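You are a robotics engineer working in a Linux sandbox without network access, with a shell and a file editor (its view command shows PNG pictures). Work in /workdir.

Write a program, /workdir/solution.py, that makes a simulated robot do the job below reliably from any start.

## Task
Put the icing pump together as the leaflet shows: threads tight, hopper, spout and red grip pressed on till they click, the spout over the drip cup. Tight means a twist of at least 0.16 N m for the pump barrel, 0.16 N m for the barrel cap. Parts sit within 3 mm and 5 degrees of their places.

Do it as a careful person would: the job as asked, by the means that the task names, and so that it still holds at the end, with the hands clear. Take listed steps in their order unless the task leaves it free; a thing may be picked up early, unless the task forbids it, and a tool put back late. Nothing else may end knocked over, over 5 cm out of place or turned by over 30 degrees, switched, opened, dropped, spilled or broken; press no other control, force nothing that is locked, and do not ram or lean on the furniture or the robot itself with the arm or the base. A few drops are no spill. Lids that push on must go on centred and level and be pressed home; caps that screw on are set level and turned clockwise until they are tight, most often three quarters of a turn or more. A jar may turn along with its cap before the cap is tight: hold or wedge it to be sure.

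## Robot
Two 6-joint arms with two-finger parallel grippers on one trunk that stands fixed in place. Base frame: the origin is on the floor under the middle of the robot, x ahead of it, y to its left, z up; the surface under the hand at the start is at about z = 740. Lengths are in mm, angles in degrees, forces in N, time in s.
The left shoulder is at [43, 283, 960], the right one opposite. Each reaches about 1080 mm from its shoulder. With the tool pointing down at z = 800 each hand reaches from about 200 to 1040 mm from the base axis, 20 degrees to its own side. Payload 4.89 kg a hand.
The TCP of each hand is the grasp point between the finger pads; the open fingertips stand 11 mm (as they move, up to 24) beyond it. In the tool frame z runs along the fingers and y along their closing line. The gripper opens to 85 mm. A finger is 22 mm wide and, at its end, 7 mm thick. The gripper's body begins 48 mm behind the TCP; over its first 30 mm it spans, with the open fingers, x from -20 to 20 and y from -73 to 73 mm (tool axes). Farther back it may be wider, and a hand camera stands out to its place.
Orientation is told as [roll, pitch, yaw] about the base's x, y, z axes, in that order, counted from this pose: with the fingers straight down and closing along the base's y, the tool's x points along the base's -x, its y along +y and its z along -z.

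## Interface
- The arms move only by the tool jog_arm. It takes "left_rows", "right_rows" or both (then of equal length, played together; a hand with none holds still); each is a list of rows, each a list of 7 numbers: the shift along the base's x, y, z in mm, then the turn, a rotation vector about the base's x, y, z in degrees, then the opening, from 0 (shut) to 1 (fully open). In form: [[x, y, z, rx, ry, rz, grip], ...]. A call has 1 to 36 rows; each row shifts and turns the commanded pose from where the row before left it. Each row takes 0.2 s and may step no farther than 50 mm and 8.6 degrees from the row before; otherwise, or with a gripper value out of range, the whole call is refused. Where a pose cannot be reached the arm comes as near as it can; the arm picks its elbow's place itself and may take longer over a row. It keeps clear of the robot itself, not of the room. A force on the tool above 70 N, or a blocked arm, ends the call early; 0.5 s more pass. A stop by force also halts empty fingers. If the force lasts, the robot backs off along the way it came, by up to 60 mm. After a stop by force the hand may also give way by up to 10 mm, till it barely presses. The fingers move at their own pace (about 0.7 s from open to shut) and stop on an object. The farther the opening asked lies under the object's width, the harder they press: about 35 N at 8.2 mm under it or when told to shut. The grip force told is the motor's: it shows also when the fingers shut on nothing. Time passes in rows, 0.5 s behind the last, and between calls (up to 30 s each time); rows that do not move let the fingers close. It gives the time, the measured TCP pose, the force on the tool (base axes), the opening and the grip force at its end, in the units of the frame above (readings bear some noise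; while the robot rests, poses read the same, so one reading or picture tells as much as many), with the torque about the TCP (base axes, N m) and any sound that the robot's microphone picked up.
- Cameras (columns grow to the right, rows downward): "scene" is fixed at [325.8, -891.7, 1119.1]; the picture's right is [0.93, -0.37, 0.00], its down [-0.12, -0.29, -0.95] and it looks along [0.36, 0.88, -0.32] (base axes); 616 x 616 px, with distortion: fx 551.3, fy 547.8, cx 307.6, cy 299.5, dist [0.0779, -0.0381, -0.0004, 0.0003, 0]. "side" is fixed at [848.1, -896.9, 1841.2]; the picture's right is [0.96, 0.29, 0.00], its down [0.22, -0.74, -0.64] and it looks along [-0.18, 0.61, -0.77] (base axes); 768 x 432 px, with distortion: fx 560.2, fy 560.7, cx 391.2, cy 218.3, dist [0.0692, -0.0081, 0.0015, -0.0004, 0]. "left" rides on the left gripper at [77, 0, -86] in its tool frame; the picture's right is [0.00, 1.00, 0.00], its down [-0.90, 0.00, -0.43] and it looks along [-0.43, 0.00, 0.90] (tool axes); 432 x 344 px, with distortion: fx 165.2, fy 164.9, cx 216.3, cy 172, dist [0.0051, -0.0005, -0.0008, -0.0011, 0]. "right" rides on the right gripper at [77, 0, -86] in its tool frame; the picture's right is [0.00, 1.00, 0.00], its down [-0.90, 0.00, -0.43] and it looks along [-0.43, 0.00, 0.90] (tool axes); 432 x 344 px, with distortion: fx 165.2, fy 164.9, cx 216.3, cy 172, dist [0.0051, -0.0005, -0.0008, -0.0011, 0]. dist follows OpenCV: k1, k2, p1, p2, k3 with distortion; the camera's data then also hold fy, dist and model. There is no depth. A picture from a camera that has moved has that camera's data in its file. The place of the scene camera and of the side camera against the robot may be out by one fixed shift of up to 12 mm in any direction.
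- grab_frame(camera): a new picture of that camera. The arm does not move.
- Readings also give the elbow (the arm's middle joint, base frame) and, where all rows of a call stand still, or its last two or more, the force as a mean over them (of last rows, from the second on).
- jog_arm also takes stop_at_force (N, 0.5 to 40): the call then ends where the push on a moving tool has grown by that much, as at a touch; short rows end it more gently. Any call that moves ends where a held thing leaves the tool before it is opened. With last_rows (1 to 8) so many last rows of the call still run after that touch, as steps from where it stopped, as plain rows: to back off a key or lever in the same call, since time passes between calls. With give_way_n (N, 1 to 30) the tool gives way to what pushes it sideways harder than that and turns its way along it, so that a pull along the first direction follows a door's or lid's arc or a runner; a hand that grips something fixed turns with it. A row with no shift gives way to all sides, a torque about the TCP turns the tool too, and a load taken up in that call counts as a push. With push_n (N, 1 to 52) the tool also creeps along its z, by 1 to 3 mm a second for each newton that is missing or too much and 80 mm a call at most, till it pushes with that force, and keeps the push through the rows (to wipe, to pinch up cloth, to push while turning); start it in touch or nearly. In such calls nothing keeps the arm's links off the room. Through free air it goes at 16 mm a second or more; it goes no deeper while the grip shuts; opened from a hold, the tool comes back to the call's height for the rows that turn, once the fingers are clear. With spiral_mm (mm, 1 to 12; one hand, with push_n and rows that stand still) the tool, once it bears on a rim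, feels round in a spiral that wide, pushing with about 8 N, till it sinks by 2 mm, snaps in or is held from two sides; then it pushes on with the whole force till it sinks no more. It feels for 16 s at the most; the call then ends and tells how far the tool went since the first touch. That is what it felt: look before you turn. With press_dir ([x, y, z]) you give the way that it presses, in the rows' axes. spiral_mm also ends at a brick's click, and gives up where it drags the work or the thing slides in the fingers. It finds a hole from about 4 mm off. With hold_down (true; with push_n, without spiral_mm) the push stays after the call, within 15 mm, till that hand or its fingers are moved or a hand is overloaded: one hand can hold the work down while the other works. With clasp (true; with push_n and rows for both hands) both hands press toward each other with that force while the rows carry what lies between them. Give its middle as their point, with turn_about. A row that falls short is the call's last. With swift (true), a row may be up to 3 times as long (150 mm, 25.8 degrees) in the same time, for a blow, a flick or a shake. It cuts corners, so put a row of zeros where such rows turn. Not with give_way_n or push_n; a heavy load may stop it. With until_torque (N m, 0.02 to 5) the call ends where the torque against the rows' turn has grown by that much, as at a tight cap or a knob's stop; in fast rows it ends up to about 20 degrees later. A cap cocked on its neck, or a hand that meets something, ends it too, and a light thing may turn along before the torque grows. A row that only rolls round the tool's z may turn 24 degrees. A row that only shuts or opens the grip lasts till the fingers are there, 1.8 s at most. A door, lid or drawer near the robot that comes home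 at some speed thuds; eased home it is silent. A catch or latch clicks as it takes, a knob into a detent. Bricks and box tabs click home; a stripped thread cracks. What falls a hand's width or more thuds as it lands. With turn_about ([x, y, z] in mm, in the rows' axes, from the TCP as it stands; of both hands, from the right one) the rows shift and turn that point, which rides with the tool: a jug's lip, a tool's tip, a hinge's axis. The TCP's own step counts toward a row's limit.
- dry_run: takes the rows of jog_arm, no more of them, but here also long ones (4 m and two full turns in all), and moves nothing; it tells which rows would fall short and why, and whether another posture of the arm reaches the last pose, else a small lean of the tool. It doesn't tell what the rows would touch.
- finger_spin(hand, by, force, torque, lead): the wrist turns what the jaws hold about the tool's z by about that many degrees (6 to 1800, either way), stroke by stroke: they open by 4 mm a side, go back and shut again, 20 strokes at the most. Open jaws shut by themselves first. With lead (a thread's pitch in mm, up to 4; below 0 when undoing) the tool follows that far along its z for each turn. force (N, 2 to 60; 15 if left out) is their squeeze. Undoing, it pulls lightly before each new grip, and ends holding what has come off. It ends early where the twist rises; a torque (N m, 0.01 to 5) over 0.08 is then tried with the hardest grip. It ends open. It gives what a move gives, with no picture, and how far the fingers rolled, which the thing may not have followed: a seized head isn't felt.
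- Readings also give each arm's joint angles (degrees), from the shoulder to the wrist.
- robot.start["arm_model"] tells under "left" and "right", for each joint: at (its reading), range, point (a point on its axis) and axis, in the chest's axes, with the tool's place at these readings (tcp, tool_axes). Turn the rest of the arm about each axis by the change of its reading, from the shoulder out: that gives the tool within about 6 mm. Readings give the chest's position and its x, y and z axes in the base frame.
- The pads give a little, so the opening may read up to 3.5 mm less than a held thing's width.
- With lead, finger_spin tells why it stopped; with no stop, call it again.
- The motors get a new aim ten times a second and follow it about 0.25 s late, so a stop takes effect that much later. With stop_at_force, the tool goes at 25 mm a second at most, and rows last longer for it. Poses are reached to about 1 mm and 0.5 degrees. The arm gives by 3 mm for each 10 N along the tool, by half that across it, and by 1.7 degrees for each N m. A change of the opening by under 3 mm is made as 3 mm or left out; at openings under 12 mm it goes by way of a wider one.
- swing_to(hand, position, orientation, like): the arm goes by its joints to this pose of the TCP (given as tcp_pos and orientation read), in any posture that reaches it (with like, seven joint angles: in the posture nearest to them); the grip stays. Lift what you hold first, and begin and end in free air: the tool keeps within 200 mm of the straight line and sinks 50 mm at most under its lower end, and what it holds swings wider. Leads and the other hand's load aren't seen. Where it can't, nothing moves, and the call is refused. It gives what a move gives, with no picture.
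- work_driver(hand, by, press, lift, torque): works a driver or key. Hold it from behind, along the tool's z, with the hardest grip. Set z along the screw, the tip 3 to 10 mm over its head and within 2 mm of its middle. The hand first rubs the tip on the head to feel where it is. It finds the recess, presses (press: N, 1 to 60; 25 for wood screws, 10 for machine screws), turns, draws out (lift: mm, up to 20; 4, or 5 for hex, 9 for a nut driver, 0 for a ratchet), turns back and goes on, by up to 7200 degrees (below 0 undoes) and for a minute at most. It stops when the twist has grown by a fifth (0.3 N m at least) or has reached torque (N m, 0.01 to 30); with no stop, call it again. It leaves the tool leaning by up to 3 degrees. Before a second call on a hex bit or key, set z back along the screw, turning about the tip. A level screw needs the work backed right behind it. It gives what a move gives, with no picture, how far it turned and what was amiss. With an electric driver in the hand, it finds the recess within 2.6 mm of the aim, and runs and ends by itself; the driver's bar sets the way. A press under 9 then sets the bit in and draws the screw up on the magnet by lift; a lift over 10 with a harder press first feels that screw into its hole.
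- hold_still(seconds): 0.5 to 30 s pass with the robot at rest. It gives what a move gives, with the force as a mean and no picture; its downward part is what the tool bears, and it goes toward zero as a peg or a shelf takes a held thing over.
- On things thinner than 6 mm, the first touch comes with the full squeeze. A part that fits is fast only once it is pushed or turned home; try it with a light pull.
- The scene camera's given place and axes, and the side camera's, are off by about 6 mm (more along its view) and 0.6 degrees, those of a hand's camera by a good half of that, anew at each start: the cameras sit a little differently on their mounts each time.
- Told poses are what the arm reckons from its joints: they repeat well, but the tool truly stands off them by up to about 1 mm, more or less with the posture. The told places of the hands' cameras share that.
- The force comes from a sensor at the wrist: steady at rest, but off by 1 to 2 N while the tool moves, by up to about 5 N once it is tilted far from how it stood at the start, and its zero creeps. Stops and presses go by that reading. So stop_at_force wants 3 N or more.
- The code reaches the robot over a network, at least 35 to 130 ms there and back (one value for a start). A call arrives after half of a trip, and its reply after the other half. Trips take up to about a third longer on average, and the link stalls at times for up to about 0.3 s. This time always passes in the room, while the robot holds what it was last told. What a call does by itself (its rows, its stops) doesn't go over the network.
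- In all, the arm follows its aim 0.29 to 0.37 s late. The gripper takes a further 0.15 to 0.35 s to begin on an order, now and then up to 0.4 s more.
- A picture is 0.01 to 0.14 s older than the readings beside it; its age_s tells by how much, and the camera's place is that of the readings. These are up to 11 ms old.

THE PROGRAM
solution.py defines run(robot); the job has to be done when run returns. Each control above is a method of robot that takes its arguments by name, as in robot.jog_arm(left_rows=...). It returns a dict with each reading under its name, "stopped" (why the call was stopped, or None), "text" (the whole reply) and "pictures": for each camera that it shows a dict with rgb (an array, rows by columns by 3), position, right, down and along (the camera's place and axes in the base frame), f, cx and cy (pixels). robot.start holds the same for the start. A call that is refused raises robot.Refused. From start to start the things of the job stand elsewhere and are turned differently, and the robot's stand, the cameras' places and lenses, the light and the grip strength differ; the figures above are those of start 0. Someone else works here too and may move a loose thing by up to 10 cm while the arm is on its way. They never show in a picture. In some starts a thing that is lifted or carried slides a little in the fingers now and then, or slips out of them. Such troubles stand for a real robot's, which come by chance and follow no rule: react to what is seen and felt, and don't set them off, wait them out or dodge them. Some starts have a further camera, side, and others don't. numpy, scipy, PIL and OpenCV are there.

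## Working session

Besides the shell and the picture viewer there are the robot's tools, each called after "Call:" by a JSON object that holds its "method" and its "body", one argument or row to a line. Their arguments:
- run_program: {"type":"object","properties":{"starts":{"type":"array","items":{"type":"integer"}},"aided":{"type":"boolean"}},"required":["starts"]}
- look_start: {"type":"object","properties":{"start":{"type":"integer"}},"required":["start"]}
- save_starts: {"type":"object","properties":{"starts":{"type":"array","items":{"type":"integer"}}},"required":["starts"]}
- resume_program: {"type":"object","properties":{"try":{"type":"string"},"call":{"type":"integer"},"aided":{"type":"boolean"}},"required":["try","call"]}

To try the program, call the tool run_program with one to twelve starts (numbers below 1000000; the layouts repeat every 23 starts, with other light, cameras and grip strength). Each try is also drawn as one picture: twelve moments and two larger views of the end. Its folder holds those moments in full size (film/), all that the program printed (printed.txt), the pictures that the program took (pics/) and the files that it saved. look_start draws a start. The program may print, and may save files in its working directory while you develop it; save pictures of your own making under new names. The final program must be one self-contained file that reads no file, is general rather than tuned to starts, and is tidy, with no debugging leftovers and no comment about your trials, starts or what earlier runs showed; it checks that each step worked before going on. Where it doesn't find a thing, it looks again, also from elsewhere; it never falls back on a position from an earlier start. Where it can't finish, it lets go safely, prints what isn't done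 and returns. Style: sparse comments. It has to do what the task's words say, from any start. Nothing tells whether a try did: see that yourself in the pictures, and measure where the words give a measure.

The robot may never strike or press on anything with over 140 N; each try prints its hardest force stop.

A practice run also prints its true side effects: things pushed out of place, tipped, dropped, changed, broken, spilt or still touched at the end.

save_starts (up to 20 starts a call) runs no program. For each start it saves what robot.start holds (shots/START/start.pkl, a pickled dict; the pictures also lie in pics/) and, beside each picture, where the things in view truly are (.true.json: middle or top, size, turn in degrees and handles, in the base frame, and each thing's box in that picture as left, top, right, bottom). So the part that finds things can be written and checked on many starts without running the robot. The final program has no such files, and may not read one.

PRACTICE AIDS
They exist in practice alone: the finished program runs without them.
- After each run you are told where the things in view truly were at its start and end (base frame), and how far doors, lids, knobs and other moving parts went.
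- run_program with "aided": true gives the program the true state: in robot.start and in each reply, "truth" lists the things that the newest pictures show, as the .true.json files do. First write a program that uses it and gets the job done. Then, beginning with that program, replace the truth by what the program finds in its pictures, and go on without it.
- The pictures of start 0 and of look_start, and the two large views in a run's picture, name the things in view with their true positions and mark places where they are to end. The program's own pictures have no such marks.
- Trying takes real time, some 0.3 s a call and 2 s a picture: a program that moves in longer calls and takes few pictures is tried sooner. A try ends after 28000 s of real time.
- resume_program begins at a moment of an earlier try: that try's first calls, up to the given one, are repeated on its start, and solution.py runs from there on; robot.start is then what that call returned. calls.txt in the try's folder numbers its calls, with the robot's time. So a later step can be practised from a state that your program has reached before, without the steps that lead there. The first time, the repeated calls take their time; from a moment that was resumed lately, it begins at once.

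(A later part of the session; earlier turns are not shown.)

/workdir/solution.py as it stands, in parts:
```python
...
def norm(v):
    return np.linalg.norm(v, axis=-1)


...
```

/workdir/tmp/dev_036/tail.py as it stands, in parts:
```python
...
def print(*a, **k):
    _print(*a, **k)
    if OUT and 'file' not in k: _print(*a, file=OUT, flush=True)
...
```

Call:
{"method": "run_program", "body": {
  "starts": [600,601,602,603,604,605,606,607,608,609]
}}

```text
start 600: the program ran to its end; ended at 1367 s after 478 calls; force stops 0; side effects: none; picture: runs/036_start600/film.png
truly, at the start (base frame, mm): pump base middle [662.0, 87.0, 777.0], turned 0.0 degrees; inlet valve middle [609.0, 202.0, 750.0], turned 39.0 degrees; outlet valve middle [722.0, 284.0, 769.0], turned -53.0 degrees; gasket ring middle [701.0, 370.0, 754.0], turned -89.0 degrees; hopper lid middle [524.0, 382.0, 755.0], turned -6.0 degrees; drip cup middle [797.0, 311.0, 765.0], turned -89.0 degrees; piston middle [696.0, -136.0, 800.0], turned -167.0 degrees; stroke collar middle [608.0, -195.0, 757.0], turned 145.0 degrees; hopper middle [793.0, 495.0, 794.0], turned -134.0 degrees; pump barrel middle [902.0, -184.0, 761.0], turned -97.0 degrees; barrel cap middle [828.0, -232.0, 758.0], turned 117.0 degrees; plunger grip middle [643.0, -415.0, 755.0], turned 41.0 degrees; spout middle [756.0, -378.0, 758.0], turned -80.0 degrees; barrel board middle [726.0, -227.0, 756.0], turned -89.0 degrees; hopper board middle [711.0, 385.0, 751.0], turned -89.0 degrees
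truly, at the end (base frame, mm): pump base middle [662.0, 87.0, 777.0], turned 0.0 degrees; inlet valve middle [584.0, 115.0, 809.0], turned -92.0 degrees; outlet valve middle [747.0, 116.0, 809.0], turned 70.0 degrees; gasket ring middle [584.0, 115.0, 794.0], turned 79.0 degrees; hopper lid middle [584.0, 115.0, 895.0], turned -17.0 degrees; drip cup middle [748.0, 41.0, 773.0], turned -13.0 degrees; piston middle [672.0, 116.0, 850.0], turned -63.0 degrees; stroke collar middle [672.0, 116.0, 878.0], turned -109.0 degrees; hopper middle [584.0, 116.0, 843.0], turned -135.0 degrees; pump barrel middle [672.0, 117.0, 828.0], turned 51.0 degrees; barrel cap middle [672.0, 117.0, 863.0], turned -75.0 degrees; plunger grip middle [672.0, 116.0, 903.0], turned 56.0 degrees; spout middle [747.0, 85.0, 830.0], turned 0.0 degrees; hopper board middle [711.0, 385.0, 751.0], turned -89.0 degrees
cap: it has moved
The pump is assembled.

start 601: the program ran to its end; ended at 1219 s after 422 calls; force stops 0; side effects: none; picture: runs/036_start601/film.png
truly, at the start (base frame, mm): pump base middle [714.0, 98.0, 777.0], turned 161.0 degrees; inlet valve middle [587.0, 296.0, 769.0], turned 27.0 degrees; outlet valve middle [699.0, 265.0, 769.0], turned 81.0 degrees; gasket ring middle [708.0, 504.0, 754.0], turned 27.0 degrees; hopper lid middle [545.0, 419.0, 761.0], turned 113.0 degrees; drip cup middle [797.0, 307.0, 765.0], turned -90.0 degrees; piston middle [663.0, -268.0, 800.0], turned 49.0 degrees; stroke collar middle [597.0, -231.0, 757.0], turned 0.0 degrees; hopper middle [796.0, 395.0, 794.0], turned -8.0 degrees; pump barrel middle [838.0, -190.0, 769.0], turned 61.0 degrees; barrel cap middle [560.0, -94.0, 758.0], turned 115.0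 degrees; plunger grip middle [571.0, -392.0, 755.0], turned -107.0 degrees; spout middle [807.0, -340.0, 755.0], turned -18.0 degrees; hopper board middle [713.0, 382.0, 751.0], turned -90.0 degrees; barrel board middle [695.0, -207.0, 756.0], turned -92.0 degrees; pump leaflet middle [997.0, 64.0, 873.0], turned -91.0 degrees
truly, at the end (base frame, mm): pump base middle [714.0, 98.0, 777.0], turned 161.0 degrees; inlet valve middle [777.0, 43.0, 809.0], turned 150.0 degrees; outlet valve middle [624.0, 98.0, 809.0], turned 130.0 degrees; gasket ring middle [778.0, 44.0, 794.0], turned 90.0 degrees; hopper lid middle [779.0, 44.0, 895.0], turned -33.0 degrees; drip cup middle [649.0, 169.0, 773.0], turned -143.0 degrees; piston middle [695.0, 73.0, 850.0], turned 60.0 degrees; stroke collar middle [695.0, 73.0, 878.0], turned -133.0 degrees; hopper middle [778.0, 44.0, 843.0], turned -169.0 degrees; pump barrel middle [695.0, 73.0, 828.0], turned 158.0 degrees; barrel cap middle [695.0, 73.0, 863.0], turned -25.0 degrees; plunger grip middle [695.0, 73.0, 903.0], turned 47.0 degrees; spout middle [635.0, 128.0, 830.0], turned 160.0 degrees; hopper board middle [713.0, 382.0, 751.0], turned -90.0 degrees
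The pump is assembled.

start 602: the program ran to its end; ended at 1440 s after 511 calls; force stops 0; side effects: none; picture: runs/036_start602/film.png
truly, at the start (base frame, mm): pump base middle [608.0, 81.0, 777.0], turned 119.0 degrees; inlet valve middle [894.0, 460.0, 759.0], turned -128.0 degrees; outlet valve middle [669.0, 500.0, 769.0], turned 140.0 degrees; gasket ring middle [714.0, 370.0, 754.0], turned -90.0 degrees; hopper lid middle [621.0, 422.0, 765.0], turned -95.0 degrees; drip cup middle [793.0, 358.0, 765.0], turned 168.0 degrees; piston middle [719.0, -151.0, 800.0], turned 55.0 degrees; stroke collar middle [621.0, -207.0, 757.0], turned -166.0 degrees; hopper middle [772.0, 492.0, 794.0], turned -87.0 degrees; pump barrel middle [843.0, -164.0, 771.0], turned 115.0 degrees; barrel cap middle [874.0, -271.0, 756.0], turned -110.0 degrees; plunger grip middle [905.0, -360.0, 755.0], turned 64.0 degrees; spout middle [704.0, -380.0, 757.0], turned 161.0 degrees; barrel board middle [725.0, -230.0, 756.0], turned -90.0 degrees; hopper board middle [724.0, 385.0, 751.0], turned -90.0 degrees
truly, at the end (base frame, mm): pump base middle [608.0, 81.0, 777.0], turned 119.0 degrees; inlet valve middle [620.0, -1.0, 809.0], turned 21.0 degrees; outlet valve middle [541.0, 142.0, 809.0], turned 84.0 degrees; gasket ring middle [619.0, -2.0, 794.0], turned 43.0 degrees; hopper lid middle [619.0, -2.0, 895.0], turned 42.0 degrees; drip cup middle [607.0, 178.0, 773.0], turned -74.0 degrees; piston middle [577.0, 75.0, 850.0], turned 145.0 degrees; stroke collar middle [577.0, 75.0, 878.0], turned -114.0 degrees; hopper middle [619.0, -2.0, 843.0], turned 25.0 degrees; pump barrel middle [577.0, 75.0, 828.0], turned 111.0 degrees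; barrel cap middle [577.0, 75.0, 863.0], turned 79.0 degrees; plunger grip middle [577.0, 75.0, 903.0], turned -157.0 degrees; spout middle [569.0, 157.0, 830.0], turned 120.0 degrees; hopper board middle [724.0, 385.0, 751.0], turned -90.0 degrees
cap: it has moved
spout: the spout slipped out
The pump is assembled.

start 603: the program ran to its end; ended at 1229 s after 437 calls; force stops 0; side effects: none; picture: runs/036_start603/film.png
truly, at the start (base frame, mm): pump base middle [582.0, 46.0, 777.0], turned 29.0 degrees; inlet valve middle [584.0, 223.0, 769.0], turned 21.0 degrees; outlet valve middle [681.0, 215.0, 769.0], turned 29.0 degrees; gasket ring middle [665.0, 325.0, 754.0], turned -90.0 degrees; hopper lid middle [555.0, 383.0, 765.0], turned 163.0 degrees; drip cup middle [742.0, 246.0, 765.0], turned -4.0 degrees; piston middle [713.0, -174.0, 800.0], turned -170.0 degrees; stroke collar middle [537.0, -335.0, 757.0], turned 2.0 degrees; hopper middle [750.0, 400.0, 794.0], turned -90.0 degrees; pump barrel middle [656.0, -426.0, 767.0], turned -61.0 degrees; barrel cap middle [817.0, -395.0, 755.0], turned -80.0 degrees; plunger grip middle [552.0, -452.0, 755.0], turned 67.0 degrees; spout middle [824.0, -301.0, 758.0], turned 58.0 degrees; barrel board middle [675.0, -280.0, 756.0], turned -90.0 degrees; hopper board middle [675.0, 340.0, 751.0], turned -90.0 degrees; pump leaflet middle [942.0, 61.0, 873.0], turned -89.0 degrees
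truly, at the end (base frame, mm): pump base middle [581.0, 46.0, 777.0], turned 29.0 degrees; inlet valve middle [498.0, 35.0, 809.0], turned -60.0 degrees; outlet valve middle [641.0, 114.0, 809.0], turned -149.0 degrees; gasket ring middle [498.0, 35.0, 794.0], turned 79.0 degrees; hopper lid middle [498.0, 36.0, 895.0], turned -153.0 degrees; drip cup middle [677.0, 47.0, 773.0], turned 84.0 degrees; piston middle [576.0, 78.0, 850.0], turned 140.0 degrees; stroke collar middle [576.0, 78.0, 878.0], turned -75.0 degrees; hopper middle [499.0, 35.0, 843.0], turned -63.0 degrees; pump barrel middle [576.0, 78.0, 828.0], turned 17.0 degrees; barrel cap middle [576.0, 78.0, 863.0], turned 75.0 degrees; plunger grip middle [576.0, 78.0, 903.0], turned -133.0 degrees; spout middle [657.0, 85.0, 830.0], turned 28.0 degrees; hopper board middle [675.0, 340.0, 751.0], turned -90.0 degrees
The pump is assembled.

start 604: the program ran to its end; ended at 1269 s after 450 calls; force stops 0; side effects: none; picture: runs/036_start604/film.png
truly, at the start (base frame, mm): pump base middle [613.0, 56.0, 777.0], turned 171.0 degrees; inlet valve middle [878.0, 484.0, 759.0], turned -135.0 degrees; outlet valve middle [756.0, 298.0, 769.0], turned -20.0 degrees; gasket ring middle [686.0, 364.0, 754.0], turned -135.0 degrees; hopper lid middle [623.0, 480.0, 765.0], turned 2.0 degrees; drip cup middle [777.0, 349.0, 765.0], turned -90.0 degrees; piston middle [644.0, -255.0, 800.0], turned 154.0 degrees; stroke collar middle [559.0, -275.0, 751.0], turned 98.0 degrees; hopper middle [786.0, 515.0, 794.0], turned 40.0 degrees; pump barrel middle [811.0, -173.0, 772.0], turned -78.0 degrees; barrel cap middle [891.0, -318.0, 748.0], turned 151.0 degrees; plunger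 grip middle [815.0, -250.0, 765.0], turned 130.0 degrees; spout middle [725.0, -357.0, 757.0], turned 90.0 degrees; barrel board middle [717.0, -229.0, 756.0], turned -90.0 degrees; hopper board middle [725.0, 390.0, 751.0], turned -90.0 degrees
truly, at the end (base frame, mm): pump base middle [613.0, 56.0, 777.0], turned 171.0 degrees; inlet valve middle [685.0, 15.0, 809.0], turned -159.0 degrees; outlet valve middle [525.0, 39.0, 809.0], turned -31.0 degrees; gasket ring middle [686.0, 14.0, 794.0], turned 46.0 degrees; hopper lid middle [685.0, 15.0, 895.0], turned 175.0 degrees; drip cup middle [535.0, 114.0, 773.0], turned 69.0 degrees; piston middle [598.0, 27.0, 850.0], turned -34.0 degrees; stroke collar middle [598.0, 28.0, 878.0], turned -161.0 degrees; hopper middle [685.0, 14.0, 843.0], turned -145.0 degrees; pump barrel middle [598.0, 28.0, 828.0], turned 147.0 degrees; barrel cap middle [598.0, 28.0, 863.0], turned -37.0 degrees; plunger grip middle [598.0, 27.0, 903.0], turned -21.0 degrees; spout middle [529.0, 71.0, 830.0], turned 171.0 degrees; hopper board middle [725.0, 390.0, 751.0], turned -90.0 degrees
grip: it has moved
The pump is assembled.

start 605: the program ran to its end; ended at 1217 s after 430 calls; force stops 0; side effects: none; picture: runs/036_start605/film.png
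truly, at the start (base frame, mm): pump base middle [606.0, 17.0, 777.0], turned -76.0 degrees; inlet valve middle [494.0, 206.0, 759.0], turned -31.0 degrees; outlet valve middle [713.0, 235.0, 769.0], turned 126.0 degrees; gasket ring middle [670.0, 316.0, 754.0], turned -91.0 degrees; hopper lid middle [529.0, 362.0, 763.0], turned -121.0 degrees; drip cup middle [758.0, 299.0, 765.0], turned -174.0 degrees; piston middle [729.0, -343.0, 800.0], turned 114.0 degrees; stroke collar middle [546.0, -296.0, 757.0], turned 113.0 degrees; hopper middle [687.0, 446.0, 794.0], turned -41.0 degrees; pump barrel middle [838.0, -426.0, 766.0], turned -108.0 degrees; barrel cap middle [777.0, -197.0, 758.0], turned 47.0 degrees; plunger grip middle [526.0, -480.0, 755.0], turned -110.0 degrees; spout middle [681.0, -428.0, 758.0], turned -122.0 degrees; hopper board middle [680.0, 331.0, 751.0], turned -91.0 degrees; barrel board middle [675.0, -280.0, 756.0], turned -90.0 degrees; pump leaflet middle [945.0, 28.0, 873.0], turned -91.0 degrees
truly, at the end (base frame, mm): pump base middle [606.0, 17.0, 777.0], turned -76.0 degrees; inlet valve middle [616.0, 100.0, 809.0], turned 90.0 degrees; outlet valve middle [657.0, -58.0, 809.0], turned -129.0 degrees; gasket ring middle [615.0, 100.0, 794.0], turned -82.0 degrees; hopper lid middle [616.0, 100.0, 895.0], turned 175.0 degrees; drip cup middle [582.0, -77.0, 773.0], turned 95.0 degrees; piston middle [638.0, 14.0, 850.0], turned 142.0 degrees; stroke collar middle [638.0, 14.0, 878.0], turned -88.0 degrees; hopper middle [616.0, 100.0, 843.0], turned -127.0 degrees; pump barrel middle [638.0, 14.0, 828.0], turned 92.0 degrees; barrel cap middle [638.0, 14.0, 863.0], turned -14.0 degrees; plunger grip middle [638.0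, 14.0, 903.0], turned -57.0 degrees; spout middle [625.0, -66.0, 830.0], turned -76.0 degrees; hopper board middle [680.0, 331.0, 751.0], turned -91.0 degrees
The pump is assembled.

start 606: the program ran to its end; ended at 1389 s after 485 calls; force stops 0; side effects: none; picture: runs/036_start606/film.png
truly, at the start (base frame, mm): pump base middle [635.0, -59.0, 777.0], turned 15.0 degrees; inlet valve middle [885.0, 195.0, 759.0], turned 59.0 degrees; outlet valve middle [707.0, 176.0, 769.0], turned 47.0 degrees; gasket ring middle [691.0, 252.0, 754.0], turned -125.0 degrees; hopper lid middle [545.0, 292.0, 760.0], turned 154.0 degrees; drip cup middle [772.0, 178.0, 765.0], turned 5.0 degrees; piston middle [651.0, -444.0, 800.0], turned -78.0 degrees; stroke collar middle [570.0, -403.0, 747.0], turned 154.0 degrees; hopper middle [796.0, 274.0, 794.0], turned -90.0 degrees; pump barrel middle [553.0, -251.0, 761.0], turned 141.0 degrees; barrel cap middle [635.0, -300.0, 758.0], turned -90.0 degrees; plunger grip middle [725.0, -611.0, 755.0], turned -43.0 degrees; spout middle [604.0, -521.0, 758.0], turned -124.0 degrees; barrel board middle [725.0, -380.0, 756.0], turned -90.0 degrees; hopper board middle [721.0, 214.0, 751.0], turned -90.0 degrees
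truly, at the end (base frame, mm): pump base middle [635.0, -59.0, 777.0], turned 15.0 degrees; inlet valve middle [553.0, -50.0, 809.0], turned 173.0 degrees; outlet valve middle [709.0, -7.0, 809.0], turned -44.0 degrees; gasket ring middle [551.0, -50.0, 794.0], turned 137.0 degrees; hopper lid middle [553.0, -50.0, 895.0], turned 174.0 degrees; drip cup middle [730.0, -81.0, 773.0], turned 6.0 degrees; piston middle [637.0, -26.0, 850.0], turned -134.0 degrees; stroke collar middle [637.0, -27.0, 878.0], turned -70.0 degrees; hopper middle [552.0, -50.0, 843.0], turned -71.0 degrees; pump barrel middle [637.0, -27.0, 828.0], turned 58.0 degrees; barrel cap middle [637.0, -27.0, 863.0], turned -157.0 degrees; plunger grip middle [637.0, -26.0, 903.0], turned -109.0 degrees; spout middle [718.0, -39.0, 830.0], turned 15.0 degrees; barrel board middle [725.0, -380.0, 756.0], turned -90.0 degrees
barrel: the barrel slipped out
ring: the ring slipped out
lid: the lid slipped out
The pump is assembled.

start 607: the program ran to its end; ended at 1307 s after 451 calls; force stops 0; side effects: none; picture: runs/036_start607/film.png
truly, at the start (base frame, mm): pump base middle [540.0, 179.0, 777.0], turned -1.0 degrees; inlet valve middle [477.0, 375.0, 750.0], turned -95.0 degrees; outlet valve middle [742.0, 457.0, 769.0], turned -12.0 degrees; gasket ring middle [628.0, 330.0, 754.0], turned -50.0 degrees; hopper lid middle [502.0, 463.0, 761.0], turned 8.0 degrees; drip cup middle [754.0, 369.0, 765.0], turned -92.0 degrees; piston middle [604.0, -137.0, 800.0], turned -121.0 degrees; stroke collar middle [511.0, -142.0, 747.0], turned 69.0 degrees; hopper middle [670.0, 560.0, 794.0], turned 19.0 degrees; pump barrel middle [605.0, -322.0, 762.0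], turned -68.0 degrees; barrel cap middle [529.0, 47.0, 748.0], turned 79.0 degrees; plunger grip middle [740.0, -323.0, 755.0], turned 173.0 degrees; spout middle [862.0, -245.0, 752.0], turned -85.0 degrees; hopper board middle [671.0, 446.0, 751.0], turned -92.0 degrees; barrel board middle [678.0, -142.0, 756.0], turned -89.0 degrees; pump leaflet middle [935.0, 130.0, 873.0], turned -90.0 degrees
truly, at the end (base frame, mm): pump base middle [540.0, 179.0, 777.0], turned -1.0 degrees; inlet valve middle [462.0, 209.0, 809.0], turned -159.0 degrees; outlet valve middle [625.0, 208.0, 809.0], turned -161.0 degrees; gasket ring middle [462.0, 209.0, 794.0], turned 45.0 degrees; hopper lid middle [462.0, 210.0, 895.0], turned -11.0 degrees; drip cup middle [625.0, 132.0, 773.0], turned -84.0 degrees; piston middle [551.0, 209.0, 850.0], turned 146.0 degrees; stroke collar middle [551.0, 209.0, 878.0], turned 114.0 degrees; hopper middle [462.0, 210.0, 843.0], turned 23.0 degrees; pump barrel middle [550.0, 209.0, 828.0], turned -159.0 degrees; barrel cap middle [550.0, 209.0, 863.0], turned 46.0 degrees; plunger grip middle [551.0, 209.0, 903.0], turned 75.0 degrees; spout middle [625.0, 176.0, 830.0], turned 0.0 degrees; hopper board middle [671.0, 446.0, 751.0], turned -92.0 degrees
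The pump is assembled.

start 608: the program ran to its end; ended at 1391 s after 480 calls; force stops 0; side effects: none; picture: runs/036_start608/film.png
truly, at the start (base frame, mm): pump base middle [590.0, 80.0, 777.0], turned 167.0 degrees; inlet valve middle [533.0, 228.0, 759.0], turned 66.0 degrees; outlet valve middle [713.0, 457.0, 769.0], turned 14.0 degrees; gasket ring middle [683.0, 371.0, 754.0], turned -175.0 degrees; hopper lid middle [559.0, 405.0, 761.0], turned -43.0 degrees; drip cup middle [803.0, 353.0, 765.0], turned 168.0 degrees; piston middle [685.0, -309.0, 800.0], turned -98.0 degrees; stroke collar middle [633.0, -230.0, 757.0], turned -90.0 degrees; hopper middle [807.0, 519.0, 794.0], turned 41.0 degrees; pump barrel middle [756.0, -390.0, 762.0], turned 18.0 degrees; barrel cap middle [563.0, -331.0, 753.0], turned 108.0 degrees; plunger grip middle [657.0, -434.0, 755.0], turned 121.0 degrees; spout middle [924.0, -312.0, 752.0], turned 16.0 degrees; barrel board middle [725.0, -230.0, 756.0], turned -90.0 degrees; hopper board middle [722.0, 396.0, 751.0], turned -92.0 degrees
truly, at the end (base frame, mm): pump base middle [590.0, 80.0, 777.0], turned 167.0 degrees; inlet valve middle [659.0, 34.0, 809.0], turned -91.0 degrees; outlet valve middle [500.0, 70.0, 809.0], turned 21.0 degrees; gasket ring middle [659.0, 33.0, 794.0], turned 75.0 degrees; hopper lid middle [659.0, 34.0, 895.0], turned 169.0 degrees; drip cup middle [516.0, 144.0, 773.0], turned -165.0 degrees; piston middle [573.0, 53.0, 850.0], turned -138.0 degrees; stroke collar middle [573.0, 54.0, 878.0], turned 99.0 degrees; hopper middle [659.0, 34.0, 843.0], turned -159.0 degrees; pump barrel middle [573.0, 53.0, 828.0], turned 18.0 degrees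; barrel cap middle [573.0, 53.0, 863.0], turned 159.0 degrees; plunger grip middle [573.0, 53.0, 903.0], turned 147.0 degrees; spout middle [507.0, 101.0, 830.0], turned 167.0 degrees; hopper board middle [722.0, 396.0, 751.0], turned -92.0 degrees
barrel: the barrel slipped out
grip: it does not go on
The pump is assembled.

start 609: the program ran to its end; ended at 1383 s after 506 calls; force stops 0; side effects: none; picture: runs/036_start609/film.png
truly, at the start (base frame, mm): pump base middle [640.0, -23.0, 777.0], turned 25.0 degrees; inlet valve middle [548.0, 203.0, 769.0], turned 26.0 degrees; outlet valve middle [633.0, 380.0, 769.0], turned -148.0 degrees; gasket ring middle [665.0, 275.0, 754.0], turned -90.0 degrees; hopper lid middle [516.0, 323.0, 762.0], turned 149.0 degrees; drip cup middle [683.0, 178.0, 765.0], turned -39.0 degrees; piston middle [613.0, -257.0, 800.0], turned 162.0 degrees; stroke collar middle [520.0, -363.0, 747.0], turned -67.0 degrees; hopper middle [757.0, 291.0, 794.0], turned -100.0 degrees; pump barrel middle [832.0, -421.0, 767.0], turned -16.0 degrees; barrel cap middle [518.0, -245.0, 754.0], turned 101.0 degrees; plunger grip middle [798.0, -279.0, 765.0], turned 90.0 degrees; spout middle [697.0, -454.0, 757.0], turned 106.0 degrees; barrel board middle [675.0, -330.0, 756.0], turned -90.0 degrees; hopper board middle [675.0, 290.0, 751.0], turned -90.0 degrees
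truly, at the end (base frame, mm): pump base middle [640.0, -23.0, 777.0], turned 25.0 degrees; inlet valve middle [556.0, -29.0, 809.0], turned 71.0 degrees; outlet valve middle [705.0, 39.0, 809.0], turned 164.0 degrees; gasket ring middle [557.0, -29.0, 794.0], turned -104.0 degrees; hopper lid middle [556.0, -29.0, 895.0], turned 172.0 degrees; drip cup middle [736.0, -31.0, 773.0], turned 130.0 degrees; piston middle [636.0, 8.0, 850.0], turned 111.0 degrees; stroke collar middle [636.0, 8.0, 878.0], turned -82.0 degrees; hopper middle [556.0, -28.0, 843.0], turned -68.0 degrees; pump barrel middle [636.0, 8.0, 828.0], turned -87.0 degrees; barrel cap middle [636.0, 8.0, 863.0], turned 61.0 degrees; plunger grip middle [636.0, 8.0, 903.0], turned -12.0 degrees; spout middle [718.0, 10.0, 830.0], turned 25.0 degrees; barrel board middle [675.0, -330.0, 756.0], turned -90.0 degrees
ring: the grip missed
The pump is assembled.
```

```bash
cd /workdir; md5sum solution.py; cat > tmp/chk036.py <<'E'
import numpy as np
names='inlet outlet ring lid cup piston collar hopper barrel cap grip spout'.split()
want=dict(inlet=(-78,30,809),outlet=(85,30,809),ring=(-78,30,794),lid=(-78,30,895),cup=(85,-46,773),piston=(10,30,850),collar=(10,30,878),hopper=(-78,30,843),barrel=(10,30,828),cap=(10,30,863),grip=(10,30,903),spout=(85,-2.5,830))
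R={600:((662,87,0),0,'584 115 809 747 116 809 584 115 794 584 115 895 748 41 773 672 116 850 672 116 878 584 116 843 672 117 828 672 117 863 672 116 903 747 85 830'),
601:((714,98,161),160,'777 43 809 624 98 809 778 44 794 779 44 895 649 169 773 695 73 850 695 73 878 778 44 843 695 73 828 695 73 863 695 73 903 635 128 830'),
602:((608,81,119),120,'620 -1 809 541 142 809 619 -2 794 619 -2 895 607 178 773 577 75 850 577 75 878 619 -2 843 577 75 828 577 75 863 577 75 903 569 157 830'),
603:((581,46,29),28,'498 35 809 641 114 809 498 35 794 498 36 895 677 47 773 576 78 850 576 78 878 499 35 843 576 78 828 576 78 863 576 78 903 657 85 830'),
604:((613,56,171),171,'685 15 809 525 39 809 686 14 794 685 15 895 535 114 773 598 27 850 598 28 878 685 14 843 598 28 828 598 28 863 598 27 903 529 71 830'),
605:((606,17,-76),-76,'616 100 809 657 -58 809 615 100 794 616 100 895 582 -77 773 638 14 850 638 14 878 616 100 843 638 14 828 638 14 863 638 14 903 625 -66 830'),
606:((635,-59,15),15,'553 -50 809 709 -7 809 551 -50 794 553 -50 895 730 -81 773 637 -26 850 637 -27 878 552 -50 843 637 -27 828 637 -27 863 637 -26 903 718 -39 830'),
607:((540,179,-1),0,'462 209 809 625 208 809 462 209 794 462 210 895 625 132 773 551 209 850 551 209 878 462 210 843 550 209 828 550 209 863 551 209 903 625 176 830'),
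608:((590,80,167),167,'659 34 809 500 70 809 659 33 794 659 34 895 516 144 773 573 53 850 573 54 878 659 34 843 573 53 828 573 53 863 573 53 903 507 101 830'),
609:((640,-23,25),25,'556 -29 809 705 39 809 557 -29 794 556 -29 895 736 -31 773 636 8 850 636 8 878 556 -28 843 636 8 828 636 8 863 636 8 903 718 10 830')}
for s,(b,sy,t) in R.items():
    P=np.array(t.split(),float).reshape(-1,3); a=np.radians(b[2]); c,n=np.cos(a),np.sin(a)
    L=(P-[b[0],b[1],0])@np.array([[c,-n,0],[n,c,0],[0,0,1]]); E=L-[want[k] for k in names]; e=np.linalg.norm(E,axis=1)
    print(s,'worst %.1f mm (%s)'%(e.max(),names[e.argmax()]),'dz',abs(E[:,2]).max(),'spout yaw off',sy-b[2])
E
python tmp/chk036.py; ls runs/036_start608 runs/036_start608/film; cat runs/036_start608/printed.txt
```

```text
fdcc8cd8cf13200abef4473739999d0d  solution.py
600 worst 2.0 mm (inlet) dz 0.0 spout yaw off 0
601 worst 1.6 mm (inlet) dz 0.0 spout yaw off -1
602 worst 1.3 mm (outlet) dz 0.0 spout yaw off 1
603 worst 1.6 mm (lid) dz 0.0 spout yaw off -1
604 worst 1.4 mm (cup) dz 0.0 spout yaw off 0
605 worst 1.3 mm (outlet) dz 0.0 spout yaw off 0
606 worst 1.4 mm (piston) dz 0.0 spout yaw off 0
607 worst 1.5 mm (inlet) dz 0.0 spout yaw off 1
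608 worst 1.5 mm (cup) dz 0.0 spout yaw off 0
609 worst 2.3 mm (cup) dz 0.0 spout yaw off 0
runs/036_start608:
calls.txt
film
film.png
pics
printed.txt
solution.py

runs/036_start608/film:
00_0s.png
01_25s.png
02_67s.png
03_99s.png
04_184s.png
05_231s.png
06_397s.png
07_501s.png
08_782s.png
09_967s.png
10_1255s.png
11_1391s.png
barrel: the barrel slipped out
grip: it does not go on
The pump is assembled.
```

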